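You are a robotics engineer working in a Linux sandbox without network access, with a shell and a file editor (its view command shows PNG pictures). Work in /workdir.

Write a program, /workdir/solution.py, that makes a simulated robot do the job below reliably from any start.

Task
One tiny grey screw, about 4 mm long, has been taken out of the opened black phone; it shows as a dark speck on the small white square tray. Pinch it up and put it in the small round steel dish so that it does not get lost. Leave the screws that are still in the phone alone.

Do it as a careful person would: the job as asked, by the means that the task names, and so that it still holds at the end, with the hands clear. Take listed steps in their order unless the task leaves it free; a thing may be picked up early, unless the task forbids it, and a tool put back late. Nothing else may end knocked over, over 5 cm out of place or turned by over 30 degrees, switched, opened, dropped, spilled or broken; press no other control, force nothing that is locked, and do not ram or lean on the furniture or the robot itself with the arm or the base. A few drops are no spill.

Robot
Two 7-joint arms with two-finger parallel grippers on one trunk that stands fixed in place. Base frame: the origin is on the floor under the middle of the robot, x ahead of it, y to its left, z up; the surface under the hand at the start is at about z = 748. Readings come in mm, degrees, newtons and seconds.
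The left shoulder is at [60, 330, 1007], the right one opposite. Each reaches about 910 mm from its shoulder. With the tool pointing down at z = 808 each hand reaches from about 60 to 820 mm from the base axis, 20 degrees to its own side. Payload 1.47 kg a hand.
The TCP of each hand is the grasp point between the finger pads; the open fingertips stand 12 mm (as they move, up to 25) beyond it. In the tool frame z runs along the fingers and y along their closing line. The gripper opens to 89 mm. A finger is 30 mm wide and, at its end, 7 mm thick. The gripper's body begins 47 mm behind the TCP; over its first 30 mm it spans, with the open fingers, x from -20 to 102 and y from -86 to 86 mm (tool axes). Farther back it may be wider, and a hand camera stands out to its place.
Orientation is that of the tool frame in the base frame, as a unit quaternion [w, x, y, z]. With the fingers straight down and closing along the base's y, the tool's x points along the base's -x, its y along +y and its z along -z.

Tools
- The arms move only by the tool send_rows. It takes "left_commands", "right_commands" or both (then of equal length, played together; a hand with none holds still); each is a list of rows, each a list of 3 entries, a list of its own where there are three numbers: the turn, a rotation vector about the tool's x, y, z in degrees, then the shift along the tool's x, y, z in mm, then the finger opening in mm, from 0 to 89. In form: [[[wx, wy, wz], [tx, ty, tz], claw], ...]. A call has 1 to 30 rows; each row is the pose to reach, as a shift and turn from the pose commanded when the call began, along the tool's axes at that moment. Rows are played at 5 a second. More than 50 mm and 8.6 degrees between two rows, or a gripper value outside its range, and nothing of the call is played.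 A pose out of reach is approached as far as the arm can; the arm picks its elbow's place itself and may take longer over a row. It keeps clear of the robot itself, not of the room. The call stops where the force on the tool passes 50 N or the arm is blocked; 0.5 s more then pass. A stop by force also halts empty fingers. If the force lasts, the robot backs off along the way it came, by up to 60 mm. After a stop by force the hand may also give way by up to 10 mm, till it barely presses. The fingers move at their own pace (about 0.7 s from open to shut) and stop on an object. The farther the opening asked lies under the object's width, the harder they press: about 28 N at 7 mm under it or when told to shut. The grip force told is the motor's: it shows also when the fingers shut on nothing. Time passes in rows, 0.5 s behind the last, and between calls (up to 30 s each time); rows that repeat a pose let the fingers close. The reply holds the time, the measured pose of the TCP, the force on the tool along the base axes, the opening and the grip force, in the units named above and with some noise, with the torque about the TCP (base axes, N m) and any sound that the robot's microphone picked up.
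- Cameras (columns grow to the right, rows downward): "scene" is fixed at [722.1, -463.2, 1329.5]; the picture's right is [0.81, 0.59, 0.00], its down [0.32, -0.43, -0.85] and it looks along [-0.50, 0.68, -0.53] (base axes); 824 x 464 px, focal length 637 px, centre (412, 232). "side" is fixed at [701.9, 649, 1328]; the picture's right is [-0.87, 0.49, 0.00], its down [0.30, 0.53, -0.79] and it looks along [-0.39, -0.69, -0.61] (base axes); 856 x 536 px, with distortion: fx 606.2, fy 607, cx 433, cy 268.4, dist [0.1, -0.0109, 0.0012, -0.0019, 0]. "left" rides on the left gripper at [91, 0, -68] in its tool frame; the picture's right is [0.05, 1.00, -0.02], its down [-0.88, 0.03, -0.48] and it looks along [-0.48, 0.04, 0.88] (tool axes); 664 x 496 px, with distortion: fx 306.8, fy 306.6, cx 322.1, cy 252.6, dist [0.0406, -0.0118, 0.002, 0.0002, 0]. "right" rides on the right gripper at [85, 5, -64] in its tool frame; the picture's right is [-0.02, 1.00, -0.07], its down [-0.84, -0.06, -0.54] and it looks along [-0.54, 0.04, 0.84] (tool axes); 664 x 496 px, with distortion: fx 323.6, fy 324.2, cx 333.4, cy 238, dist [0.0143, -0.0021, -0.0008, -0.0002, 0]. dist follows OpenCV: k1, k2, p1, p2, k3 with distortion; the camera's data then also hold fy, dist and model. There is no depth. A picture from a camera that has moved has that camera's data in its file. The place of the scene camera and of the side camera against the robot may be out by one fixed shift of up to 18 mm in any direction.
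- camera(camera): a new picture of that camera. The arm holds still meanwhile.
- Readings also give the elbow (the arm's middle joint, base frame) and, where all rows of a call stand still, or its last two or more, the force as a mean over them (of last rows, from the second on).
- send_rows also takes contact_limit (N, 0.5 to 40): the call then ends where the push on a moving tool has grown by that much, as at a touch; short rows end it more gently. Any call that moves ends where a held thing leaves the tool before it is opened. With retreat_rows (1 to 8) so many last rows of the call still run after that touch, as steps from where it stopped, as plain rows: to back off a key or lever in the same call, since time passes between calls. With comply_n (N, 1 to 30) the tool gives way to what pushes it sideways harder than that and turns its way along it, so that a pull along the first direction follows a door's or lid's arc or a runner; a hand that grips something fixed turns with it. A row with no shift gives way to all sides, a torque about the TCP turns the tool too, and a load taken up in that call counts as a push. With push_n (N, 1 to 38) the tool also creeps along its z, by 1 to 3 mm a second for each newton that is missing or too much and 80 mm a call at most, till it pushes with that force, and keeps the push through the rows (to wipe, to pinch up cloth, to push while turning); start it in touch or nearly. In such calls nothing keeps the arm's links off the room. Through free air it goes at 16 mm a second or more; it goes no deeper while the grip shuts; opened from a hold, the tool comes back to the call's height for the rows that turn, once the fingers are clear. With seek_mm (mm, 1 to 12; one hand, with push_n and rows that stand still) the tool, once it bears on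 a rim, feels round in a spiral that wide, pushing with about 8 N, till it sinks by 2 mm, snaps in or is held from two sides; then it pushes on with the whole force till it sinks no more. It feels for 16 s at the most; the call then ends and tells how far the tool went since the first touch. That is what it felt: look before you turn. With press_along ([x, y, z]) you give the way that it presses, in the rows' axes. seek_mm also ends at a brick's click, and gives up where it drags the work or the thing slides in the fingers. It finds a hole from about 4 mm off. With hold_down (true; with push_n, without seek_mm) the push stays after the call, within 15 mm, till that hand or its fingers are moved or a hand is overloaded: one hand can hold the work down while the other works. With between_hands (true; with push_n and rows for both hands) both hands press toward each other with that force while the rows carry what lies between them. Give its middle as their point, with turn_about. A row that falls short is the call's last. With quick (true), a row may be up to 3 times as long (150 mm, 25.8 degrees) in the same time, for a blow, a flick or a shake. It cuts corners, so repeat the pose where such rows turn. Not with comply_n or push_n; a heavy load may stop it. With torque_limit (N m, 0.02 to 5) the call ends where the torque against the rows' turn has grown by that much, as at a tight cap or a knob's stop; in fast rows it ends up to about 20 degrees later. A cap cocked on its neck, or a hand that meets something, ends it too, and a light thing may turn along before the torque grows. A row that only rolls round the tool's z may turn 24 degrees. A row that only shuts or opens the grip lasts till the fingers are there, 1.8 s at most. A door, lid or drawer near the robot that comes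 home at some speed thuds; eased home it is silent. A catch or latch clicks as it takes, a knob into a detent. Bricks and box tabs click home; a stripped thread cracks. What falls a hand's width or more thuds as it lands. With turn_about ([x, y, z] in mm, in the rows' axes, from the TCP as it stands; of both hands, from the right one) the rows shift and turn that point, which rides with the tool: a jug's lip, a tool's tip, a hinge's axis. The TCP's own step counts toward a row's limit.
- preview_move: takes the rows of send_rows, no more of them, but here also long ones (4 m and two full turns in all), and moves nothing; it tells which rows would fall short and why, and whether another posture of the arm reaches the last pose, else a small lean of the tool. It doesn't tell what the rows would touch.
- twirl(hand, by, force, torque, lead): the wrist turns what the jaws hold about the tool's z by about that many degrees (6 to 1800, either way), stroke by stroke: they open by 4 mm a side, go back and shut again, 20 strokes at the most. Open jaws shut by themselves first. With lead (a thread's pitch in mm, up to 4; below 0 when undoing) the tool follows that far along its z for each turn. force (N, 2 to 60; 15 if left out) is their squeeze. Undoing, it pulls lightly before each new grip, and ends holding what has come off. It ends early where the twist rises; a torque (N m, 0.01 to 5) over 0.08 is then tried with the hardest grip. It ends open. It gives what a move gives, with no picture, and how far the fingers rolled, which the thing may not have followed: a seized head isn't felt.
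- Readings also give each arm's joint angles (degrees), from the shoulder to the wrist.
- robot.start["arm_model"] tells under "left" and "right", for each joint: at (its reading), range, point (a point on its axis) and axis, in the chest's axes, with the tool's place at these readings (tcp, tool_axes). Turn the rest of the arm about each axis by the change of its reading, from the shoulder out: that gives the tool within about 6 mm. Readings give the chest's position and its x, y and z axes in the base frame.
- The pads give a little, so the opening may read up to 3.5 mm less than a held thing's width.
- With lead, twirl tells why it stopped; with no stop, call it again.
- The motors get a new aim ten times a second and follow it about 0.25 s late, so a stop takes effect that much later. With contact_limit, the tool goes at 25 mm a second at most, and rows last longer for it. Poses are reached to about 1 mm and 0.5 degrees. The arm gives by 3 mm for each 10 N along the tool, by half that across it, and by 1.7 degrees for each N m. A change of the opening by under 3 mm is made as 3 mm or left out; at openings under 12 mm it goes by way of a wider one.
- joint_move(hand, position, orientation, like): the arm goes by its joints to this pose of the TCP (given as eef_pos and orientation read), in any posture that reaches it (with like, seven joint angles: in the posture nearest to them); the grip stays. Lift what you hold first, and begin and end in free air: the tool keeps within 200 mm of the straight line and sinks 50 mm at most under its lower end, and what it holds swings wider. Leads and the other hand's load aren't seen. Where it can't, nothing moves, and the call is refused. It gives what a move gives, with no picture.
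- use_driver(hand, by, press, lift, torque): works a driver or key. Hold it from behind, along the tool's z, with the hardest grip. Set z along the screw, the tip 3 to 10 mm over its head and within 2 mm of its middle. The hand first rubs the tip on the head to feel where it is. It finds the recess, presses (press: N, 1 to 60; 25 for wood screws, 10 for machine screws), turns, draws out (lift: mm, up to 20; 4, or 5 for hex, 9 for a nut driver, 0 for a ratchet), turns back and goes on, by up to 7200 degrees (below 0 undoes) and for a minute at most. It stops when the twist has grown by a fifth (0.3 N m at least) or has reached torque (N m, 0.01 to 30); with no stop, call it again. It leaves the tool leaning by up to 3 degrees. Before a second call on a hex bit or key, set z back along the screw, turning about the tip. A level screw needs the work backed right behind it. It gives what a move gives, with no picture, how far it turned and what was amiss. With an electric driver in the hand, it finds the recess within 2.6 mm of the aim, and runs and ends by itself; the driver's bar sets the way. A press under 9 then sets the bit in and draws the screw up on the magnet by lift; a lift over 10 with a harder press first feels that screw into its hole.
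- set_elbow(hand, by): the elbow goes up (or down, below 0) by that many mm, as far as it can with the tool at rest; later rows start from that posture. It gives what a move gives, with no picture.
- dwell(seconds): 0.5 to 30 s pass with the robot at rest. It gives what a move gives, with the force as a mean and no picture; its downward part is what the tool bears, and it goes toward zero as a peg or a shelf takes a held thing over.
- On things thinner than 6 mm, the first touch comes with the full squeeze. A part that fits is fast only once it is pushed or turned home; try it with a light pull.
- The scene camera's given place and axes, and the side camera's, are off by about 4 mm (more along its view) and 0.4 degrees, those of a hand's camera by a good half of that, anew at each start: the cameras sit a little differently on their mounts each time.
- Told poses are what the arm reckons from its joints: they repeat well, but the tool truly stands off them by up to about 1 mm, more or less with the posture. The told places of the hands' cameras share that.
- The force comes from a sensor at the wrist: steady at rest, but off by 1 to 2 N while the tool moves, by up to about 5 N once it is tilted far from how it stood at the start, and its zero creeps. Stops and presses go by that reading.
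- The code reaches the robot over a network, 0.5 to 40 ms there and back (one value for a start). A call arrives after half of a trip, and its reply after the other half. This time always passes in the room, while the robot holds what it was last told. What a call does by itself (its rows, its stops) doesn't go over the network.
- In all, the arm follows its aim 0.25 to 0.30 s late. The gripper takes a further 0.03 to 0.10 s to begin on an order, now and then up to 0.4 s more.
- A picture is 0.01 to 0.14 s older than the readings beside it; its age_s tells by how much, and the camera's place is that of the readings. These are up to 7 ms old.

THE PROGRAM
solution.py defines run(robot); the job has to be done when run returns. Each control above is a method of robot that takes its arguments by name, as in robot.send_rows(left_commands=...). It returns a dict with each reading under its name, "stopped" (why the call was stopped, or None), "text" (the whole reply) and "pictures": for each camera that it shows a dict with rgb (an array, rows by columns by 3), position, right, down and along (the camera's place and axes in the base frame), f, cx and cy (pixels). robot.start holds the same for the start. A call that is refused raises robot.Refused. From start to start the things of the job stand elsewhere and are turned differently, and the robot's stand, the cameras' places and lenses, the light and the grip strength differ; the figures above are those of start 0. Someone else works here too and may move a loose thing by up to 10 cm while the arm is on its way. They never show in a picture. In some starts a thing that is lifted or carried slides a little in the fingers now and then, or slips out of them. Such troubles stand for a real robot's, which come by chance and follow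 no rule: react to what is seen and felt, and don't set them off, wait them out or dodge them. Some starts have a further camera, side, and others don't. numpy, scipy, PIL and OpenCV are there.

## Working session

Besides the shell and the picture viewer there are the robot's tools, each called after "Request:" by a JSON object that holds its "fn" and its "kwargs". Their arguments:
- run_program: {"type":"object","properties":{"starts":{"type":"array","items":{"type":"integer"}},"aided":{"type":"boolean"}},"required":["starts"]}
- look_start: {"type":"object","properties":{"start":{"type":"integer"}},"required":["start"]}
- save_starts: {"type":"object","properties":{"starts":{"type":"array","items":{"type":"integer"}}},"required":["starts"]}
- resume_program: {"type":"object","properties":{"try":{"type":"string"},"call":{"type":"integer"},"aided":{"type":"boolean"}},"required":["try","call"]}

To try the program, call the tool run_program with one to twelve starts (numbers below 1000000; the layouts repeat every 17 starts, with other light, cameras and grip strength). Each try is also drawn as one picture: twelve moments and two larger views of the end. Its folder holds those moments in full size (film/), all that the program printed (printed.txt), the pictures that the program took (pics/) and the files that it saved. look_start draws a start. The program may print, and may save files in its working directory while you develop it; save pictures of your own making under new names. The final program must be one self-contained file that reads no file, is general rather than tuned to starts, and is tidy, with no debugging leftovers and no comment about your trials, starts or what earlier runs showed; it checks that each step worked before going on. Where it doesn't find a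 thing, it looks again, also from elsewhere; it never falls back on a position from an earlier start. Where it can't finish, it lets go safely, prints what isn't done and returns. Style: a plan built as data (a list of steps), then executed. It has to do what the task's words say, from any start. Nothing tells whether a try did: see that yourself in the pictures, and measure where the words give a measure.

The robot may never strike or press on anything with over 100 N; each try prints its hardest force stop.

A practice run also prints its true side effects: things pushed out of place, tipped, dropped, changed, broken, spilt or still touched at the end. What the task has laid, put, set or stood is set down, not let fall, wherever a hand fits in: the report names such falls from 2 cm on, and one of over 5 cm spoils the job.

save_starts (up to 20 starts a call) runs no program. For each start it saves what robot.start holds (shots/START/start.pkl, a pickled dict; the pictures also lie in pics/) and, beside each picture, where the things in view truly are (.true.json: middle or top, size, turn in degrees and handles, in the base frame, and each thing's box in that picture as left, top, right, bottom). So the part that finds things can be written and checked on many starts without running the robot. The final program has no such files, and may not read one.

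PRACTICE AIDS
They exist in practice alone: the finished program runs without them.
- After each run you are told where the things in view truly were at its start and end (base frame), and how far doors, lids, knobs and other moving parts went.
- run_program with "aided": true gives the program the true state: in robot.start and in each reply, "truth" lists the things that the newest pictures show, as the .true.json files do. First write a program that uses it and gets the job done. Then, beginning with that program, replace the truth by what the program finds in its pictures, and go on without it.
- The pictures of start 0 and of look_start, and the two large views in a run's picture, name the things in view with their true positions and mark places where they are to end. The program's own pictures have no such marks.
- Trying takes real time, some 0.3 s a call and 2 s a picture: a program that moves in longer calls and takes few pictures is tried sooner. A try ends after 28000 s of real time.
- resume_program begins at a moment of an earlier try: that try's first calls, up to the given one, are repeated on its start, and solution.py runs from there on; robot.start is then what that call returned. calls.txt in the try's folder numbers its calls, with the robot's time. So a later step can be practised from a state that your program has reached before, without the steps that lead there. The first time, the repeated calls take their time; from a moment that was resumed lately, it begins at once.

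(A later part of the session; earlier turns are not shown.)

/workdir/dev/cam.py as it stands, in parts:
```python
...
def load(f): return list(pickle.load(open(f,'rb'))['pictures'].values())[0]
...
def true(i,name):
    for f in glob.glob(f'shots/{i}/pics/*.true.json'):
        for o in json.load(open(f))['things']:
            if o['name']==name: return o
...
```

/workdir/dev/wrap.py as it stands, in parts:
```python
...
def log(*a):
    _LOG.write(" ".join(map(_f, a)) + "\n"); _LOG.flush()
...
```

```bash
cd /workdir && cat dev/main.py && cat dev/wrap.py
```

```text
"""Pinch the loose screw off the white tray and set it down in the steel dish.

Lengths are in mm, angles in degrees, forces in N, places in the base frame.
"""
import cv2
import numpy as np
from scipy.spatial.transform import Rotation

BENCH_ROUGHLY = np.array([550.0, 0.0, 748.0])   # the middle of what the arms can reach
TRAY_SIDES = (78.0, 89.0)
DISH_RIM_RADIUS, DISH_FLOOR_RADIUS, DISH_DEPTH = 26.3, 20.0, 11.5
DISH_FIT, DISH_FIT_ROUND_FINGERS = 0.56, 0.4
SCREW_MIDDLE = 2.0                  # its height over what it rests on
SCREW_WIDTHS = (0.8, 5.0)           # the openings that mean it is in the fingers
SPECK_STRENGTH, SPECK_STRENGTH_IN_DISH = 0.06, 0.26

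TIP = np.array([0.0, 0.0, 25.0])    # the nearly shut fingertips, in the tool frame
FINGER_HALF_WIDTH, FINGER_THICKNESS = 15.0, 7.0
FINGER_CORNER = 23.5                # where the side of a finger that faces the camera ends
PINCH_OPENING, RELEASE_OPENING = 14.0, 8.0
PINCH_OFFSET = 4.0                  # from the middle of the pads toward the camera
TOUCH_FORCE = 2.0
CARRY_HEIGHT, CLEAR_HEIGHT = 32.0, 120.0
UPRIGHT_REACH, REACH_PER_DEGREE = 680.0, 4.2
MOST_LEAN_CAMERA_BELOW, MOST_LEAN = 24.0, 45.0
ELBOW_UP_JOINTS = (0.0, 0.0, 105.0, 0.0, 75.0, -155.0)    # from the second to the seventh
TOWARD_CAMERA = np.array([0.8, 0.0, -1.0])      # from the fingertips, for each mm of height
ASIDE = (280, 130)                  # forward and outward from the shoulder
VANTAGES = (ASIDE, (450, -130), (280, -150), (480, 0))
DETOURS = np.array([(-80, 0, 0), (40, 0, 0), (-40, 70, 0), (-40, -70, 0)], float)
SIGN = {"left": 1.0, "right": -1.0}
UP = np.array([0.0, 0.0, 1.0])
MOST_SETBACKS = 4


class Setback(Exception):
    """A step did not work; the plan goes on from the named step, or ends without one."""

    def __init__(self, why, resume=None):
        super().__init__(why)
        self.resume = resume


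# ---------------------------------------------------------------- seeing

class Picture:
    """A camera picture with the geometry that ties it to the base frame."""

    def __init__(self, data):
        self.rgb = np.ascontiguousarray(data["rgb"])
        self.grey = self.rgb.astype(np.float32).mean(axis=2)
        self.eye = np.array(data["position"], float)
        self.axes = np.array([data["right"], data["down"], data["along"]], float)
        self.matrix = np.array([[data["f"], 0, data["cx"]],
                                [0, data.get("fy", data["f"]), data["cy"]],
                                [0, 0, 1]], float)
        self.dist = np.array(data.get("dist", np.zeros(5)), float)

    def pixels(self, points):
        """Where points show; those far outside the view get a place off the picture."""
        local = (np.asarray(points, float) - self.eye) @ self.axes.T
        depth = np.maximum(local[..., 2], 1e-3)
        x, y = local[..., 0] / depth, local[..., 1] / depth
        k1, k2, p1, p2, k3 = self.dist
        r2 = x * x + y * y
        gain = 1 + r2 * (k1 + r2 * (k2 + r2 * k3))
        bent = np.stack([x * gain + 2 * p1 * x * y + p2 * (r2 + 2 * x * x),
                         y * gain + 2 * p2 * x * y + p1 * (r2 + 2 * y * y)], axis=-1)
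        place = bent * self.matrix.diagonal()[:2] + self.matrix[:2, 2]
        return np.where(r2[..., None] < 3.0, place, -100.0)

    def rays(self, pixels):
        pixels = np.asarray(pixels, float).reshape(-1, 1, 2)
        flat = cv2.undistortPoints(pixels, self.matrix, self.dist)[:, 0]
        rays = np.c_[flat, np.ones(len(flat))] @ self.axes
        return rays / np.linalg.norm(rays, axis=1, keepdims=True)

    def on_level(self, pixels, z):
        """The points at height z that these pixels show."""
        rays = self.rays(pixels)
        return self.eye + rays * ((z - self.eye[2]) / np.minimum(rays[:, 2:], -1e-3))

    def sample(self, image, points):
        """The image's values at a grid of points, and which of them are in view."""
        place = self.pixels(points).astype(np.float32)
        rows, columns = self.grey.shape
        seen = ((place >= 1) & (place <= (columns - 2, rows - 2))).all(axis=-1)
        return cv2.remap(image, place, None, cv2.INTER_CUBIC, borderMode=cv2.BORDER_REPLICATE), seen


def level_grid(middle, half, pitch):
    """A level square of points round the middle; rows run along x, columns along y."""
    steps = np.arange(-half, half + pitch / 2, pitch)
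    x, y = np.meshgrid(steps, steps, indexing="ij")
    return np.stack([x, y, np.zeros_like(x)], axis=-1) + middle


def blur(image, sigma):
    return cv2.GaussianBlur(image, (0, 0), sigma)


def disc(radius):
    size = 2 * int(round(radius)) + 1
    return cv2.getStructuringElement(cv2.MORPH_ELLIPSE, (size, size))


def find_tray(picture, z):
    """The middle of the bright, plain, tray-sized rectangle at height z, or None."""
    light = blur(picture.rgb.min(axis=2), 0.8)
    best, least = None, 1.0
    for level in range(50, 230, 15):
        outlines, _ = cv2.findContours((light > level).astype(np.uint8), cv2.RETR_LIST, cv2.CHAIN_APPROX_NONE)
        for outline in outlines:
            if not 60 < len(outline) < 1500 or cv2.contourArea(outline, True) > -200:
                continue
            flat = picture.on_level(outline, z)[:, :2].astype(np.float32)
            box = cv2.minAreaRect(flat)
            sides = np.sort(box[1])
            fill = cv2.contourArea(flat) / max(sides.prod(), 1.0)
            misfit = np.abs(np.log(sides / TRAY_SIDES + 1e-6)).max() / 0.25 + (1 - fill) / 0.2
            if misfit < least:
                best, least = np.r_[box[0], z], misfit
    return best


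def find_tray_widely(pictures, z):
    """The sighting of the tray that agrees best with the others, or None."""
    places = [place for place in (find_tray(picture, z) for picture in pictures) if place is not None]
    return min(places, key=lambda place: sum(level_distance(place, other) for other in places), default=None)


def circle_votes(picture, grid, pitch, radius, brighter_inside):
    """For each grid point, the share of a circle round it along which an edge runs."""
    grey, seen = picture.sample(picture.grey, grid)
    smooth = blur(np.log(np.maximum(grey, 0) + 12), max(0.8, 0.9 / pitch))
    gx, gy = np.gradient(smooth, pitch)
    slope = np.hypot(gx, gy) + 1e-6
    weight = seen * slope ** 2 / (slope ** 2 + 0.015 ** 2)
    gx, gy = gx / slope, gy / slope
    angles = np.linspace(0, 2 * np.pi, 40, endpoint=False)
    votes = np.zeros_like(smooth)
    for c, s in zip(np.cos(angles).tolist(), np.sin(angles).tolist()):
        inward = -(gx * c + gy * s)
        match = inward if brighter_inside else np.abs(inward)
        edge = weight * np.clip((match - 0.88) / 0.09, 0, 1)
        shift = np.float32([[1, 0, -s * radius / pitch], [0, 1, -c * radius / pitch]])
        votes += cv2.warpAffine(edge, shift, edge.shape[::-1])
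    return votes / len(angles)


def dish_likeness(picture, grid, pitch):
    """How well the dish's rim and floor fit the picture, with its floor at each grid point."""
    rim = circle_votes(picture, grid + (0, 0, DISH_DEPTH), pitch, DISH_RIM_RADIUS, False)
    floor = circle_votes(picture, grid, pitch, DISH_FLOOR_RADIUS, True)
    return np.sqrt(blur(rim, 1.0 / pitch) * blur(floor, 1.0 / pitch))


def find_dish(picture, middle, half):
    """The middle of the dish's floor near a place, and how well it fits."""
    grid = level_grid(middle, half + DISH_RIM_RADIUS, 1.0)
    likeness = dish_likeness(picture, grid, 1.0)
    return grid[peak(likeness)], likeness.max()


def find_dish_widely(pictures, middle, half):
    """The place where several cameras, each a little out, agree on the dish, or None."""
    grid = level_grid(middle, half, 2.0)
    maps = [np.maximum(dish_likeness(picture, grid, 2.0) - 0.3, 0) for picture in pictures]
    agreed = sum(cv2.dilate(likeness, disc(12)) for likeness in maps)
    return grid[peak(blur(agreed, 3))] if agreed.max() > 0.38 else None


def peak(values):
    return np.unravel_index(np.argmax(values), values.shape)


def crossing(eyes, points):
    """The point nearest to the lines of sight from eyes through points, and the widest miss."""
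    rays = [(point - eye) / np.linalg.norm(point - eye) for eye, point in zip(eyes, points)]
    acrosses = [np.eye(3) - np.outer(ray, ray) for ray in rays]
    place = np.linalg.solve(sum(acrosses), sum(across @ eye for across, eye in zip(acrosses, eyes)))
    return place, max(np.linalg.norm(across @ (place - eye)) for across, eye in zip(acrosses, eyes))


def find_specks(picture, middle, half):
    """Lone screw-sized marks near a place, as (strength, place, elongation, direction)."""
    pitch = 0.25
    grid = level_grid(middle, half + 6, pitch)
    grey, seen = picture.sample(picture.grey, grid)
    ground = blur(cv2.medianBlur(np.clip(grey, 0, 255).astype(np.uint8), 33).astype(np.float32), 3) + 0.5
    mark = np.abs(np.log((np.maximum(blur(grey, 1.0), 0) + 10) / (ground + 10)))
    ring = cv2.circle(np.zeros((41, 41), np.uint8), (20, 20), 18, 1, 2)
    middle_mark = blur(mark, 3.0)
    strength = (middle_mark - cv2.dilate(middle_mark, ring)) * cv2.erode(seen.astype(np.uint8), disc(20))
    strength *= (np.abs(grid - middle).max(axis=-1) <= half)
    specks = []
    for row, column in np.argwhere((strength == cv2.dilate(strength, disc(16))) & (strength > 0.02)):
        patch = np.s_[row - 14:row + 15, column - 14:column + 15]
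        weight = blur(mark[patch], 1.2) * disc(14)
        weight = np.clip(weight / weight.max() - 0.3, 0, 0.25).ravel()
        points = grid[patch].reshape(-1, 3)
        spread, axes = np.linalg.eigh(np.cov(points[:, :2].T, aweights=weight))
        specks.append((float(strength[row, column]), np.average(points, axis=0, weights=weight),
                       float(np.sqrt(spread[1] / spread[0])), bearing(axes[:, 1])))
    return sorted(specks, key=lambda speck: -speck[0])


def edge_place(profile, places, near, sign):
    """Where the profile rises (sign 1) or falls (-1) most steeply near a place, and by how much."""
    slope = sign * np.gradient(profile) * (np.abs(places - near) < 6.0)
    weight = np.maximum(slope - 0.5 * slope.max(), 0) * (np.abs(places - places[slope.argmax()]) < 1.0)
    return (weight @ places) / max(weight.sum(), 1e-9), slope.max()


def camera_error(picture, tcp, turn, opening):
    """How far, in the tool frame, the fingertips show from where they are; None if unclear."""
    across, along = np.arange(-25, 25, 0.1), np.arange(8, 40, 0.1)
    z, y = np.meshgrid(along, across, indexing="ij")
    face = np.stack([np.full_like(y, FINGER_HALF_WIDTH), y, z], axis=-1)
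    grey, _ = picture.sample(picture.grey, tcp + face @ turn.as_matrix().T)
    outer = opening / 2 + FINGER_THICKNESS
    end, _ = edge_place(grey.mean(axis=1), along, FINGER_CORNER, 1)
    profile = grey[(along > end - 7) & (along < end - 2)].mean(axis=0)
    low, low_slope = edge_place(profile, across, -outer, -1)
    high, high_slope = edge_place(profile, across, outer, 1)
    log("cal", end, low, high, high - low - 2 * outer, low_slope, high_slope)
    if min(low_slope, high_slope) < 1.0 or abs(high - low - 2 * outer) > 3.0:
        return None
    return np.array([0.0, (low + high) / 2, end - FINGER_CORNER])


# ---------------------------------------------------------------- moving

def bearing(vector):
    return float(np.degrees(np.arctan2(vector[1], vector[0])))


def ahead(heading):
    return np.array([np.cos(np.radians(heading)), np.sin(np.radians(heading)), 0.0])


def level_distance(a, b):
    return float(np.hypot(*(a - b)[:2]))


def pointing_down(heading, lean):
    """Fingers down and leaning out along the heading, with the camera behind them."""
    return Rotation.from_euler("yz", [180 - lean, heading], degrees=True)


def tips_from_tcp(turn):
    """From the TCP to the middle of the fingertips, at the height of their lowest edge."""
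    return turn.apply(TIP) - FINGER_HALF_WIDTH * abs(turn.as_matrix()[2, 0]) * UP


class Hand:
    """One arm, steered by the place of its fingertips and their attitude (heading, lean)."""

    def __init__(self, robot, side):
        self.robot, self.side, self.reply = robot, side, robot.start
        self.aim, self.aim_turn = self.tcp, self.turn
        self.attitude = np.array([bearing(self.turn.apply([-1, 0, 0])), 0.0])
        self.opening = min(self.width, 89.0)
        self.camera_error = np.zeros(3)
        self.shoulder = np.add(robot.start["chest position"], robot.start["arm_model"][side]["point"][0])

    @property
    def tcp(self):
        return np.array(self.reply[self.side + "_eef_pos"], float)

    @property
    def turn(self):
        return Rotation.from_quat(np.roll(self.reply[self.side + "_orientation"], -1))

    @property
    def tips(self):
        return self.tcp + tips_from_tcp(self.turn)

    @property
    def aimed_tips(self):
        return self.aim + tips_from_tcp(self.aim_turn)

    @property
    def width(self):
        return self.reply[self.side + "_gripper_width"]

    @property
    def holds_screw(self):
        return self.opening == 0 and SCREW_WIDTHS[0] < self.width < SCREW_WIDTHS[1]

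    def easy_heading(self, place):
        """A heading that keeps the wrist off its stop over this place."""
        return bearing(place - self.shoulder) + 25 * SIGN[self.side]

    def easy_attitude(self, place):
        """Upright where the arm reaches; farther out leaning, at last with the camera on top."""
        lean = np.clip((level_distance(place, self.shoulder) - UPRIGHT_REACH) / REACH_PER_DEGREE, 0, MOST_LEAN)
        if lean <= MOST_LEAN_CAMERA_BELOW:
            return self.easy_heading(place), lean
        return bearing(place - self.shoulder) + 180 * SIGN[self.side], -lean

    def face(self, place):
        """Take up a plain elbow-up posture toward a place, high above the bench."""
        toward, heading = bearing(place - self.shoulder), self.easy_heading(place)
        self.rise_to(self.shoulder[2] - 50)
        try:
            self.reply = self.robot.joint_move(
                hand=self.side, position=(self.shoulder + 500 * ahead(toward)).tolist(),
                orientation=np.roll(pointing_down(heading, 0).as_quat(), 1).tolist(),
                like=[-SIGN[self.side] * toward, *ELBOW_UP_JOINTS])
        except self.robot.Refused as e:
            log("REFUSED", e)
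            return
        self.aim, self.aim_turn, self.attitude = self.tcp, self.turn, np.array([heading, 0.0])

    def look(self):
        picture = Picture(self.robot.camera(camera=self.side)["pictures"][self.side])
        picture.eye -= self.turn.apply(self.camera_error)
        return picture

    def send(self, poses, **options):
        """Pass through poses (TCP, turn, opening); returns why the arm stopped short, or None."""
        back = self.aim_turn.inv()
        rows = [[(back * turn).as_rotvec(degrees=True).tolist(), back.apply(tcp - self.aim).tolist(), opening]
                for tcp, turn, opening in poses]
        try:
            self.reply = self.robot.send_rows(**{self.side + "_commands": rows}, **options)
        except self.robot.Refused as refusal:
            return f"refused: {refusal}"
        self.aim, self.aim_turn, self.opening = poses[-1]
        stopped = self.reply["stopped"] or ("out of reach" if np.linalg.norm(self.tcp - self.aim) > 4 else None)
        if stopped or "push_n" in options:
            self.aim, self.aim_turn = self.tcp, self.turn
        return stopped

    def grip(self, opening):
        return self.send([(self.aim, self.aim_turn, opening)] * 4)

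    def try_move(self, tips, attitude=None, step=30.0, **options):
        """Bring the fingertips straight to a place; returns why the arm stopped short, or None."""
        first = np.r_[self.aimed_tips, self.attitude]
        last = np.r_[tips, self.attitude if attitude is None else attitude]
        count = int(max(np.linalg.norm((last - first)[:3]) / step, np.linalg.norm((last - first)[3:]) / 6)) + 1
        for leg in np.array_split(np.linspace(first, last, count + 1)[1:], count // 28 + 1):
            turns = [pointing_down(*point[3:]) for point in leg]
            poses = [(point[:3] - tips_from_tcp(turn), turn, self.opening) for point, turn in zip(leg, turns)]
            stopped = self.send(poses + poses[-1:] * 2, **options)
            self.attitude = leg[np.argmin([(turn.inv() * self.aim_turn).magnitude() for turn in turns]), 3:]
            if stopped:
                return stopped
        return None

    def move(self, tips, attitude=None, **options):
        """A move that has to arrive, with the screw if that was held."""
        held = self.holds_screw
        stopped = self.try_move(tips, attitude, **options)
        if held and not self.holds_screw:
            raise Setback("the screw left the fingers", "find the screw")
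        if stopped:
            raise Setback(f"the {self.side} arm did not arrive ({stopped})")

    def rise_to(self, z):
        """Go straight up, unless the fingertips are that high already."""
        if self.aimed_tips[2] < z - 1:
            self.try_move(np.r_[self.aimed_tips[:2], z], step=15)

    def stand_at(self, vantage):
        """Go to a place (forward, outward) from the shoulder, at its height."""
        place = self.shoulder + (vantage[0], vantage[1] * SIGN[self.side], 0)
        self.rise_to(place[2] - 100)
        self.try_move(place, (np.clip(self.easy_heading(place), -40, 40), 0))

    def touch_down(self, by):
        """Creep down till the fingertips touch; returns whether they did."""
        return "force" in (self.try_move(self.aimed_tips - by * UP, step=0.6, contact_limit=TOUCH_FORCE) or "")


# ---------------------------------------------------------------- the job

class Job:
    """The steps of the job and what they have found out."""

    def __init__(self, robot):
        self.robot = robot
        self.hands = [Hand(robot, side) for side in SIGN]
        self.hand = self.hands[0]
        self.level = BENCH_ROUGHLY[2]
        self.tray = self.dish = self.screw = None

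    def look_round(self):
        return [Picture(self.robot.camera(camera=name)["pictures"][name]) for name in self.robot.start["pictures"]]

    def at_height(self, place, height):
        return np.r_[place[:2], self.level + height]

    def survey(self):
        """Find the tray and the dish roughly; move the hands and look again till both show."""
        for vantage in (None, *VANTAGES):
            if vantage:
                for hand in self.hands:
                    hand.stand_at(vantage)
            pictures = self.look_round()
            self.tray = find_tray_widely(pictures, self.level)
            self.dish = find_dish_widely(pictures, self.at_height(BENCH_ROUGHLY, 0), 450)
            log("survey", self.tray, self.dish)
            if self.tray is not None and self.dish is not None:
                return
        raise Setback("the tray or the dish is not to be seen")

    def choose_hand(self):
        """Take the hand that reaches both best, the tray counting more, and put the other aside."""
        self.hand, idle = sorted(self.hands, key=lambda hand: max(level_distance(hand.shoulder, self.tray) + 100,
                                                                  level_distance(hand.shoulder, self.dish)))
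        idle.stand_at(ASIDE)
        self.hand.face(self.tray)

    def measure_tray(self):
        """Place the tray from three sides, then true up the camera on the fingertips before it."""
        hand = self.hand
        self.withdraw()
        hand.opening = PINCH_OPENING
        heading = hand.easy_heading(self.tray)
        eyes, middles = [], []
        for sideways in (0, 80, -80):
            stand = self.tray + 30 * ahead(heading) + sideways * ahead(heading + 90)
            hand.try_move(self.at_height(stand, CLEAR_HEIGHT), (heading, 0))
            picture = hand.look()
            middle = find_tray(picture, self.level)
            if middle is not None:
                self.tray = middle
                eyes.append(picture.eye)
                middles.append(middle)
        if len(middles) < 2:
            raise Setback("the tray is not where it was seen", Job.survey)
        place, miss = crossing(eyes, middles)
        log("middles", *middles, miss)
        if miss > 3 or abs(place[2] - self.level) > 25:
            raise Setback("the tray has moved", Job.measure_tray)
        hand.move(place + 25 * UP - 5 * ahead(heading), step=15)
        error = camera_error(hand.look(), hand.tcp, hand.turn, hand.width)
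        if error is None:
            raise Setback("the fingertips do not show against the tray", Job.measure_tray)
        hand.camera_error += error
        self.tray = place - hand.turn.apply(error)
        self.level = self.tray[2]
        self.screw = self.at_height(self.tray, SCREW_MIDDLE)
        log("tray", self.tray, error)

    def find_screw(self):
        """Look from close by, again and again, till the screw shows where it showed before."""
        hand = self.hand
        for _ in range(4):
            heading = hand.easy_heading(self.screw)
            hand.try_move(self.screw + 45 * ahead(heading) + 18 * UP, (heading, 0))
            specks = find_specks(hand.look(), self.screw, 26)
            log("specks", *[x for s in specks[:3] for x in s])
            specks = [speck for speck in specks if speck[0] > SPECK_STRENGTH and speck[2] < 2.4]
            if not specks:
                break
            moved, self.screw = level_distance(specks[0][1], self.screw), specks[0][1]
            if moved < 3:
                return
        raise Setback("the screw is not to be seen", Job.measure_tray)

    def pinch(self):
        """Stand the fingertips on the tray on both sides of the screw, shut them and lift."""
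        hand = self.hand
        hand.move(self.screw + PINCH_OFFSET * ahead(hand.attitude[0]) + 8 * UP, step=15)
        if not hand.touch_down(18):
            raise Setback("the fingertips did not meet the tray", Job.measure_tray)
        log("touch", hand.tips)
        specks = find_specks(hand.look(), self.screw, 5)
        log("between", *[x for s in specks[:3] for x in (s[0], hand.turn.inv().apply(s[1] - hand.tips))])
        touched = hand.tips[2]
        hand.grip(0)
        if not hand.holds_screw:
            raise Setback("the pinch missed", Job.measure_tray)
        hand.camera_error += TOWARD_CAMERA * (self.level - touched)
        self.level = touched
        hand.move(hand.aimed_tips + CARRY_HEIGHT * UP, step=6)

    def carry(self):
        """Bring the screw low over the dish; where that has been moved, look for it and follow."""
        hand = self.hand
        stand, detours = self.dish, iter(DETOURS)
        for _ in range(10):
            hand.move(self.at_height(stand, CARRY_HEIGHT), hand.easy_attitude(stand), step=20)
            place, fit = find_dish(hand.look(), self.at_height(self.dish, 0), 120)
            log("dish", place, fit)
            if fit >= DISH_FIT:
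                self.dish = place
                if level_distance(place, stand) < 3:
                    return
                stand = place
                continue
            place = find_dish_widely(self.look_round(), self.at_height(self.dish, 0), 170)
            log("wide", place)
            if place is not None and level_distance(place, self.dish) > 25:
                stand = self.dish = place
            else:
                stand = self.dish + next(detours, 0)
        raise Setback("the dish is not to be seen")

    def lower(self):
        """Feel for the dish's floor, and see that the dish is still round the fingers."""
        hand = self.hand
        hand.move(self.at_height(self.dish, DISH_DEPTH + 8), step=4)
        touched = hand.touch_down(DISH_DEPTH + 14)
        place, fit = find_dish(hand.look(), self.dish, 10)
        log("lowered", touched, hand.tips, place, fit)
        on_floor = touched and hand.tips[2] < self.level + DISH_DEPTH - 2
        if not on_floor or fit < DISH_FIT_ROUND_FINGERS or level_distance(place, hand.tips) > 8:
            hand.move(self.at_height(hand.aimed_tips, CARRY_HEIGHT), step=6)
            raise Setback("the fingertips are not on the dish's floor", Job.carry)

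    def let_go(self):
        hand = self.hand
        hand.try_move(hand.aimed_tips + 1.5 * UP)
        hand.grip(RELEASE_OPENING)
        if hand.width < SCREW_WIDTHS[1]:
            raise Setback("the fingers did not open", Job.let_go)
        hand.move(self.at_height(hand.aimed_tips, CARRY_HEIGHT), step=6)

    def check(self):
        """Look for the screw on the dish's floor, from other sides too if need be."""
        hand = self.hand
        for detour in (0, *DETOURS / 4):
            hand.try_move(self.at_height(self.dish + detour, CARRY_HEIGHT))
            picture = hand.look()
            place, fit = find_dish(picture, self.dish, 120)
            if fit >= DISH_FIT:
                self.dish = place
                specks = find_specks(picture, place, DISH_FLOOR_RADIUS)
                log("in dish", *[x for s in specks[:2] for x in s])
                if any(speck[0] > SPECK_STRENGTH_IN_DISH and level_distance(speck[1], place) < DISH_FLOOR_RADIUS for speck in specks):
                    return
        raise Setback("the screw does not show in the dish")

    def withdraw(self):
        self.hand.rise_to(self.level + CLEAR_HEIGHT)

    def give_up(self):
        """Set the screw back on the tray if it is still held, and take the hand away."""
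        hand = self.hand
        if hand.holds_screw:
            hand.rise_to(self.level + CARRY_HEIGHT)
            hand.try_move(self.at_height(self.tray, CARRY_HEIGHT), hand.easy_attitude(self.tray), step=20)
            hand.touch_down(CARRY_HEIGHT + 6)
            hand.grip(RELEASE_OPENING)
        self.withdraw()


PLAN = [
    ("survey the bench", Job.survey),
    ("choose a hand", Job.choose_hand),
    ("measure the tray", Job.measure_tray),
    ("find the screw", Job.find_screw),
    ("pinch it up", Job.pinch),
    ("carry it over the dish", Job.carry),
    ("lower it into the dish", Job.lower),
    ("let go", Job.let_go),
    ("see that it is in the dish", Job.check),
    ("withdraw", Job.withdraw),
]


def run(robot):
    job = Job(robot)
    names, steps = zip(*PLAN)
    index = setbacks = 0
    while index < len(PLAN):
        try:
            steps[index](job)
            index += 1
        except Setback as setback:
            print(f"{names[index]}: {setback}")
            setbacks += 1
            if setback.resume is None or setbacks > MOST_SETBACKS:
                job.give_up()
                print("Not done:", ", ".join(names[index:-1]))
                return
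            index = steps.index(setback.resume)
    print("Done: the screw is in the dish.")


import pickle as _pk
_LOG = open("log.txt", "w")
def _f(a):
    if isinstance(a, np.ndarray): return str(np.round(a, 1).tolist())
    if isinstance(a, (float, np.floating)): return f"{a:.2f}"
    return str(a)
def log(*a):
    _LOG.write(" ".join(map(_f, a)) + "\n"); _LOG.flush()
class _Spy:
    def __init__(s, r): s.r = r; s.start = r.start; s.Refused = r.Refused; s.n = 0; s.last = r.start; s.truth = {}; s.meta = []; s.note(r.start)
    def note(s, r):
        out = []
        for t in r.get("truth", []):
            if t["name"] in ("loose screw", "screw dish", "battery tray"):
                s.truth[t["name"]] = t
                out.append(f"{t['name'].split()[1]}={[int(x) for x in t['centre']]}" + (f"t{t['tilt']}" if t.get("tilt") else ""))
        return " ".join(out)
    def camera(s, camera):
        r = s.r.camera(camera=camera); s.n += 1
        log(f"  CAM {s.n} {camera}", s.note(r))
        r["state"] = {k: v for k, v in s.last.items() if k not in ("pictures", "text", "truth")}
        _pk.dump(r, open(f"snap{s.n:03d}.pkl", "wb"))
        return r
    def send_rows(s, **k):
        r = s.last = s.r.send_rows(**k); h = "left" if "left_commands" in k else "right"
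        snd = [l for l in r["text"].split("\n") if "sound" in l or "heard" in l or "reach" in l or "short" in l or "clear" in l]
        log("  ROW", h[0], r["time_s"], r[h + "_eef_pos"], "F", r[h + "_contact_force"][2], "w", r[h + "_gripper_width"], "j7", r[h + "_joint angles"][6], (r["stopped"] or "")[10:90], *snd)
        return r
    def __getattr__(s, n): return getattr(s.r, n)
_run = run
def run(robot):
    import builtins
    globals()["print"] = lambda *a: (log("PRINT", *a), builtins.print(*a))
    _run(_Spy(robot))
```

```bash
cd /workdir && ls runs | tail -15 && ls runs/018_start105 && cat runs/018_start105/log.txt | cut -c1-260 | head -120
```

```text
016_start7
017_start6
017_start8
018_start101
018_start102
018_start103
018_start104
018_start105
018_start106
018_start15
018_start16
018_start2
018_start20
018_start23
018_start24
calls.txt
film
film.png
log.txt
pics
printed.txt
snap001.pkl
snap002.pkl
snap003.pkl
snap004.pkl
snap005.pkl
snap006.pkl
snap007.pkl
snap008.pkl
snap009.pkl
snap010.pkl
snap011.pkl
snap012.pkl
snap013.pkl
snap014.pkl
snap015.pkl
snap016.pkl
snap017.pkl
snap018.pkl
snap019.pkl
snap020.pkl
snap021.pkl
snap022.pkl
snap023.pkl
snap024.pkl
snap025.pkl
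snap026.pkl
snap027.pkl
snap028.pkl
snap029.pkl
snap030.pkl
snap031.pkl
snap032.pkl
snap033.pkl
snap034.pkl
snap035.pkl
snap036.pkl
snap037.pkl
snap038.pkl
snap039.pkl
solution.py
  CAM 1 scene dish=[787, 92, 765] tray=[465, -121, 758]
  CAM 2 right dish=[787, 92, 765] tray=[465, -121, 758]
  CAM 3 left dish=[787, 92, 765] tray=[465, -121, 758]
  CAM 4 side dish=[787, 92, 765] tray=[465, -121, 758]
survey [461.8, -127.5, 748.0] [796.0, 84.0, 748.0]
  ROW r 3.60 [339.7, -460.0, 1032.2] F -0.10 w 88.80 j7 -119.80 
  ROW l 8.60 [488.0, -141.0, 892.8] F -0.20 w 13.60 j7 -158.80 
  CAM 5 left dish=[787, 92, 765] tray=[465, -121, 758]
  ROW l 10.20 [524.3, -59.9, 892.6] F 0.00 w 13.60 j7 -167.40 
  CAM 6 left screw=[465, -121, 759] dish=[787, 92, 765] tray=[465, -121, 758]
  ROW l 12.40 [456.6, -213.6, 893.4] F -0.20 w 13.60 j7 -152.50 
  CAM 7 left dish=[787, 92, 765] tray=[465, -121, 758]
middles [465.7, -119.3, 748.0] [462.6, -126.5, 748.0] [467.7, -113.6, 748.0] 0.29
  ROW l 15.30 [454.8, -117.9, 814.9] F 0.10 w 13.60 j7 -158.40 
  CAM 8 left screw=[465, -121, 759] dish=[787, 92, 765] tray=[465, -121, 758]
cal 22.39 -13.84 15.54 1.78 16.23 18.77
tray [460.5, -119.5, 763.5] [0.0, 0.8, -1.1]
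  ROW l 16.70 [500.1, -139.3, 808.5] F 0.00 w 13.60 j7 -160.20 
  CAM 9 left screw=[465, -121, 759] dish=[787, 92, 765] tray=[465, -121, 758]
specks 0.22 [460.6, -119.6, 765.5] 1.77 163.35
  ROW l 18.30 [462.6, -122.2, 797.5] F -0.60 w 13.60 j7 -158.70 
  ROW l 22.40 [462.8, -122.7, 788.9] F 0.10 w 13.60 j7 -158.70 
  ROW l 25.40 [463.0, -122.7, 783.0] F 0.40 w 13.60 j7 -158.70  row 12 (left hand): the force on the tool changed by as much as was asked; the 
touch [462.8, -122.7, 757.9]
  CAM 10 left screw=[465, -121, 759] dish=[787, 92, 765] tray=[465, -121, 758]
between 0.16 [3.5, 2.2, -7.6]
  ROW l 27.00 [463.0, -122.8, 783.1] F 0.00 w 0.00 j7 -158.70 
PRINT pinch it up: the pinch missed
  ROW l 29.80 [461.6, -122.4, 907.8] F -0.30 w 0.00 j7 -156.80 
  ROW l 31.00 [487.8, -131.0, 908.6] F 0.10 w 14.00 j7 -159.30 
  CAM 11 left dish=[787, 92, 765] tray=[465, -121, 758]
  ROW l 32.60 [519.3, -58.7, 908.7] F 0.00 w 14.00 j7 -166.20 
  CAM 12 left dish=[787, 92, 765] tray=[465, -121, 758]
  ROW l 34.80 [454.8, -205.3, 908.2] F -0.20 w 14.00 j7 -152.00 
  CAM 13 left dish=[787, 92, 765] tray=[465, -121, 758]
middles [460.4, -120.1, 763.5] [460.3, -120.1, 763.5] [460.3, -120.3, 763.5] 0.11
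  ROW l 37.60 [455.5, -118.2, 813.3] F -0.10 w 14.00 j7 -158.10 
  CAM 14 left screw=[468, -153, 761]t79 dish=[787, 92, 765] tray=[465, -121, 758]
cal 23.97 -14.94 14.92 1.87 18.12 21.86
tray [460.4, -120.2, 763.8] [0.0, -0.0, 0.5]
  ROW l 39.00 [501.5, -137.9, 808.7] F -0.20 w 14.00 j7 -159.70 
  CAM 15 left screw=[468, -153, 761]t79 dish=[787, 92, 765] tray=[465, -121, 758]
specks 0.09 [480.9, -147.2, 765.8] 1.65 174.55 0.04 [467.3, -142.0, 765.8] 1.78 -151.82
  ROW l 40.50 [521.0, -165.3, 809.0] F -0.10 w 14.00 j7 -158.80 
  CAM 16 left screw=[468, -153, 761]t79 dish=[787, 92, 765] tray=[465, -121, 758]
specks 0.25 [463.2, -151.3, 765.8] 1.41 -151.11 0.10 [505.9, -150.7, 765.8] 2.28 62.88 0.06 [497.6, -172.3, 765.8] 1.20 138.63
  ROW l 41.70 [503.8, -170.2, 808.9] F -0.10 w 14.00 j7 -158.90 
  CAM 17 left screw=[468, -153, 761]t79 dish=[787, 92, 765] tray=[465, -121, 758]
specks 0.17 [463.3, -151.5, 765.8] 1.87 -157.56 0.03 [481.9, -148.8, 765.8] 1.19 92.95 0.03 [444.4, -152.8, 765.8] 1.18 71.26
  ROW l 43.30 [467.0, -153.2, 798.7] F 0.00 w 14.00 j7 -158.20 
  ROW l 47.40 [466.6, -153.3, 789.5] F 0.00 w 14.00 j7 -158.20 
  ROW l 50.40 [466.5, -153.5, 784.7] F 0.80 w 14.00 j7 -158.10  row 12 (left hand): the force on the tool changed by as much as was asked; the 
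touch [466.5, -153.5, 759.7]
  CAM 18 left screw=[468, -153, 761]t79 dish=[787, 92, 765] tray=[465, -121, 758]
between 0.37 [3.4, 0.9, -6.1]
  ROW l 52.00 [466.5, -153.4, 784.7] F -0.10 w 0.00 j7 -158.10 
PRINT pinch it up: the pinch missed
  ROW l 54.80 [466.4, -153.2, 908.8] F -0.20 w 0.00 j7 -156.80 
  ROW l 56.10 [488.2, -131.4, 908.8] F -0.20 w 14.00 j7 -157.70 
  CAM 19 left dish=[787, 92, 765] tray=[466, -123, 758]
  ROW l 57.80 [521.6, -58.8, 909.1] F -0.10 w 14.00 j7 -165.60 
  CAM 20 left dish=[787, 92, 765] tray=[466, -123, 758]
  ROW l 60.00 [457.7, -206.3, 909.0] F -0.20 w 14.00 j7 -151.40 
  CAM 21 left dish=[787, 92, 765] tray=[466, -123, 758]
middles [462.5, -121.5, 763.8] [462.2, -121.7, 763.8] [462.1, -121.8, 763.8] 0.30
  ROW l 62.80 [457.5, -118.9, 813.9] F 0.00 w 14.00 j7 -157.60 
  CAM 22 left screw=[469, -151, 759]t80 dish=[787, 92, 765] tray=[466, -123, 758]
cal 23.17 -14.69 15.03 1.73 18.60 22.38
tray [462.2, -121.8, 763.3] [0.0, 0.2, -0.3]
  ROW l 64.20 [503.5, -139.1, 808.4] F -0.20 w 14.00 j7 -159.20 
  CAM 23 left screw=[469, -151, 759]t80 dish=[787, 92, 765] tray=[466, -123, 758]
specks 0.08 [483.0, -148.7, 765.3] 1.97 176.30 0.02 [469.8, -143.1, 765.3] 1.34 -143.12 0.02 [481.8, -122.5, 765.3] 1.95 140.28
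  ROW l 65.60 [524.7, -166.0, 808.8] F -0.10 w 14.00 j7 -158.40 
  CAM 24 left screw=[469, -151, 759]t80 dish=[787, 92, 765] tray=[466, -123, 758]
specks 0.29 [463.8, -150.4, 765.3] 1.72 -173.14 0.10 [508.4, -151.5, 765.3] 1.63 60.34 0.03 [484.5, -169.8, 765.3] 1.47 124.30
  ROW l 66.80 [504.4, -168.8, 808.4] F -0.10 w 14.00 j7 -158.30 
  CAM 25 left screw=[469, -151, 759]t80 dish=[787, 92, 765] tray=[466, -123, 758]
specks 0.25 [463.7, -150.3, 765.3] 1.54 -174.75 0.04 [481.8, -176.3, 765.3] 1.46 165.41 0.04 [488.9, -157.6, 765.3] 2.73 -172.91
  ROW l 68.40 [467.3, -151.7, 798.4] F 0.00 w 14.00 j7 -157.50 
  ROW l 72.60 [467.1, -151.7, 789.6] F -0.20 w 14.00 j7 -157.50 
  ROW l 75.50 [467.2, -151.7, 784.9] F 0.40 w 14.00 j7 -157.50  row 12 (left hand): the force on the tool changed by as much as was asked; the 
touch [467.3, -151.7, 759.9]
  CAM 26 left screw=[469, -151, 759]t79 dish=[787, 92, 765] tray=[466, -123, 758]
between 0.43 [3.3, -0.5, -5.5]
  ROW l 77.00 [467.2, -151.7, 785.0] F -0.10 w 0.00 j7 -157.50 
PRINT pinch it up: the pinch missed
  ROW l 79.80 [467.8, -150.9, 908.3] F -0.10 w 0.00 j7 -156.80 
  ROW l 81.00 [489.8, -133.3, 908.5] F -0.20 w 14.00 j7 -157.80 
  CAM 27 left dish=[787, 92, 765] tray=[466, -123, 758]
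  ROW l 82.60 [521.5, -59.7, 908.5] F -0.20 w 14.00 j7 -165.60 
  CAM 28 left dish=[787, 92, 765] tray=[466, -123, 758]
  ROW l 84.80 [458.5, -207.0, 908.3] F -0.10 w 14.00 j7 -151.60 
  CAM 29 left dish=[787, 92, 765] tray=[466, -123, 758]
middles [462.2, -121.7, 763.3] [462.4, -122.0, 763.3] [462.3, -121.9, 763.3] 0.21
  ROW l 87.60 [457.7, -119.9, 813.0] F 0.10 w 14.00 j7 -157.50 
  CAM 30 left screw=[469, -151, 759]t80 dish=[787, 92, 765] tray=[466, -123, 758]
cal 23.41 -14.85 14.91 1.76 18.68 21.68
tray [462.3, -121.9, 763.3] [0.0, 0.0, -0.1]
  ROW l 89.00 [504.3, -139.1, 808.0] F -0.30 w 14.00 j7 -159.10 
  CAM 31 left screw=[469, -151, 759]t80 dish=[787, 92, 765] tray=[466, -123, 758]
specks 0.10 [483.6, -148.8, 765.3] 1.65 172.84
  ROW l 90.40 [524.5, -167.0, 808.1] F -0.10 w 14.00 j7 -158.30 
  CAM 32 left screw=[469, -151, 759]t80 dish=[787, 92, 765] tray=[466, -123, 758]
specks 0.22 [464.0, -150.5, 765.3] 1.98 -169.41 0.11 [508.5, -151.2, 765.3] 2.15 70.88 0.04 [501.7, -174.7, 765.3] 1.42 151.77
  ROW l 91.70 [504.9, -169.6, 808.7] F 0.00 w 14.00 j7 -158.30 
  CAM 33 left screw=[469, -151, 759]t80 dish=[787, 92, 765] tray=[466, -123, 758]
specks 0.31 [464.1, -150.4, 765.3] 1.57 177.18 0.04 [484.0, -150.4, 765.3] 1.31 49.39 0.04 [459.3, -171.6, 765.3] 1.41 103.89
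  ROW l 93.30 [467.7, -151.8, 798.3] F -0.10 w 14.00 j7 -157.60 
  ROW l 97.40 [468.0, -151.7, 789.2] F -0.10 w 14.00 j7 -157.70 
  ROW l 100.20 [467.9, -151.6, 784.9] F 0.90 w 14.00 j7 -157.60  row 11 (left hand): the force on the tool changed by as much as was asked; the 
touch [467.9, -151.6, 759.9]
  CAM 34 left screw=[469, -151, 759]t79 dish=[787, 92, 765] tray=[467, -123, 758]
between 0.37 [3.6, -1.1, -5.4]
  ROW l 101.80 [468.0, -151.6, 784.9] F -0.20 w 0.00 j7 -157.60 
PRINT pinch it up: the pinch missed
  ROW l 104.50 [467.4, -151.7, 908.2] F 0.10 w 0.00 j7 -156.40 
  ROW l 105.70 [490.0, -134.2, 908.5] F 0.10 w 14.00 j7 -157.50 
  CAM 35 left dish=[787, 92, 765] tray=[467, -123, 758]
  ROW l 107.30 [521.8, -60.2, 908.4] F -0.10 w 14.00 j7 -165.40 
  CAM 36 left dish=[787, 92, 765] tray=[467, -123, 758]
```

```bash
cd /workdir && cat > dev/lat.py <<'E'
import sys,glob,re,pickle,numpy as np,ast
from scipy.spatial.transform import Rotation as R
for d in sorted(glob.glob(f'runs/{sys.argv[1]}_*')):
    L=open(d+'/log.txt').read().split('\n')
    i=[k for k,l in enumerate(L) if l.startswith('touch')][0]
    sp=[l for l in L[:i] if l.startswith('specks')][-1]
    est=np.array(ast.literal_eval(re.search(r'\[.*?\]',sp).group()))
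    tips=np.array(ast.literal_eval(L[i][6:]))
    n=int(L[i+1].split()[1]); side=L[i+1].split()[2]
    s=pickle.load(open(f'{d}/snap{n:03d}.pkl','rb'))
    turn=R.from_quat(np.roll(s['state'][side+'_orientation'],-1))
    tr=[t for t in s['truth'] if t['name']=='loose screw']
    t=turn.inv().apply(np.array(tr[0]['centre'])-tips).round(1) if tr else None
    print(d[9:],side,'est',turn.inv().apply(est-tips).round(1),'true',t,L[i+2][:60])
E
python dev/lat.py 018; grep -l '"tilt"' shots/*/pics/*.true.json | wc -l; python - <<'E'
import glob,json
n=0;til={}
for f in glob.glob('/workdir/shots/*/pics/*.true.json'):
    d=json.load(open(f))
    d=d if isinstance(d,list) else d.get('things',d)
    for t in d:
        if t['name']=='loose screw': til[f.split('/')[3]]=t.get('tilt'); ex=t
print(len(til),set(til.values()),ex)
E
```

```text
start101 left est [ 5.2  0.7 -0.9] true [ 7.7 -0.7 -0.7] between 0.35 [5.3, 0.5, -0.9]
start102 left est [ 5.3 -0.1 -4.3] true [ 3.4 -0.4 -1.3] between 0.28 [5.7, -0.6, -4.3]
start103 right est [ 4.3  0.5 -3.9] true [ 3.3 -0.2 -0.9] between 0.11 [5.3, 0.8, -4.0]
start104 left est [ 4.5 -1.1 -4.7] true [ 3.2 -1.4 -1.8] between 0.10 [6.8, -1.5, -4.8]
start105 left est [ 3.3  2.  -7.6] true [-1.3  2.4 -1.1] between 0.16 [3.5, 2.2, -7.6]
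start106 left est [ 4.2  0.2 -3.1] true [ 3.2  1.1 -1.7] between 0.30 [4.3, 0.1, -3.0]
start15 left est [ 4.   0.3 -6.3] true [ 1.1  1.3 -1.7] between 0.33 [6.1, 0.2, -6.3]
start16 left est [ 3.4 -0.9 -2.2] true [ 4.5 -0.4 -0.7] between 0.41 [4.4, -1.3, -2.1]
start2 left est [ 3.2 -0.  -4.6] true [ 1.6  0.  -1.6] between 0.13 [4.9, -0.1, -4.6]
start20 left est [ 3.8  0.3 -1.5] true [ 5.   0.7 -0.8] between 0.48 [4.3, -0.3, -1.5]
start23 right est [ 4.4 -0.5 -2.4] true [ 5.2 -0.5 -0.9] between 0.35 [4.6, -0.4, -2.3]
start24 right est [ 3.1 -0.6 -4.3] true [ 1.5  0.9 -2. ] between 0.06 [4.0, -0.4, -4.3]
240Traceback (most recent call last):
  File "<stdin>", line 8, in <module>
NameError: name 'ex' is not defined. Did you mean: 'hex'?
```

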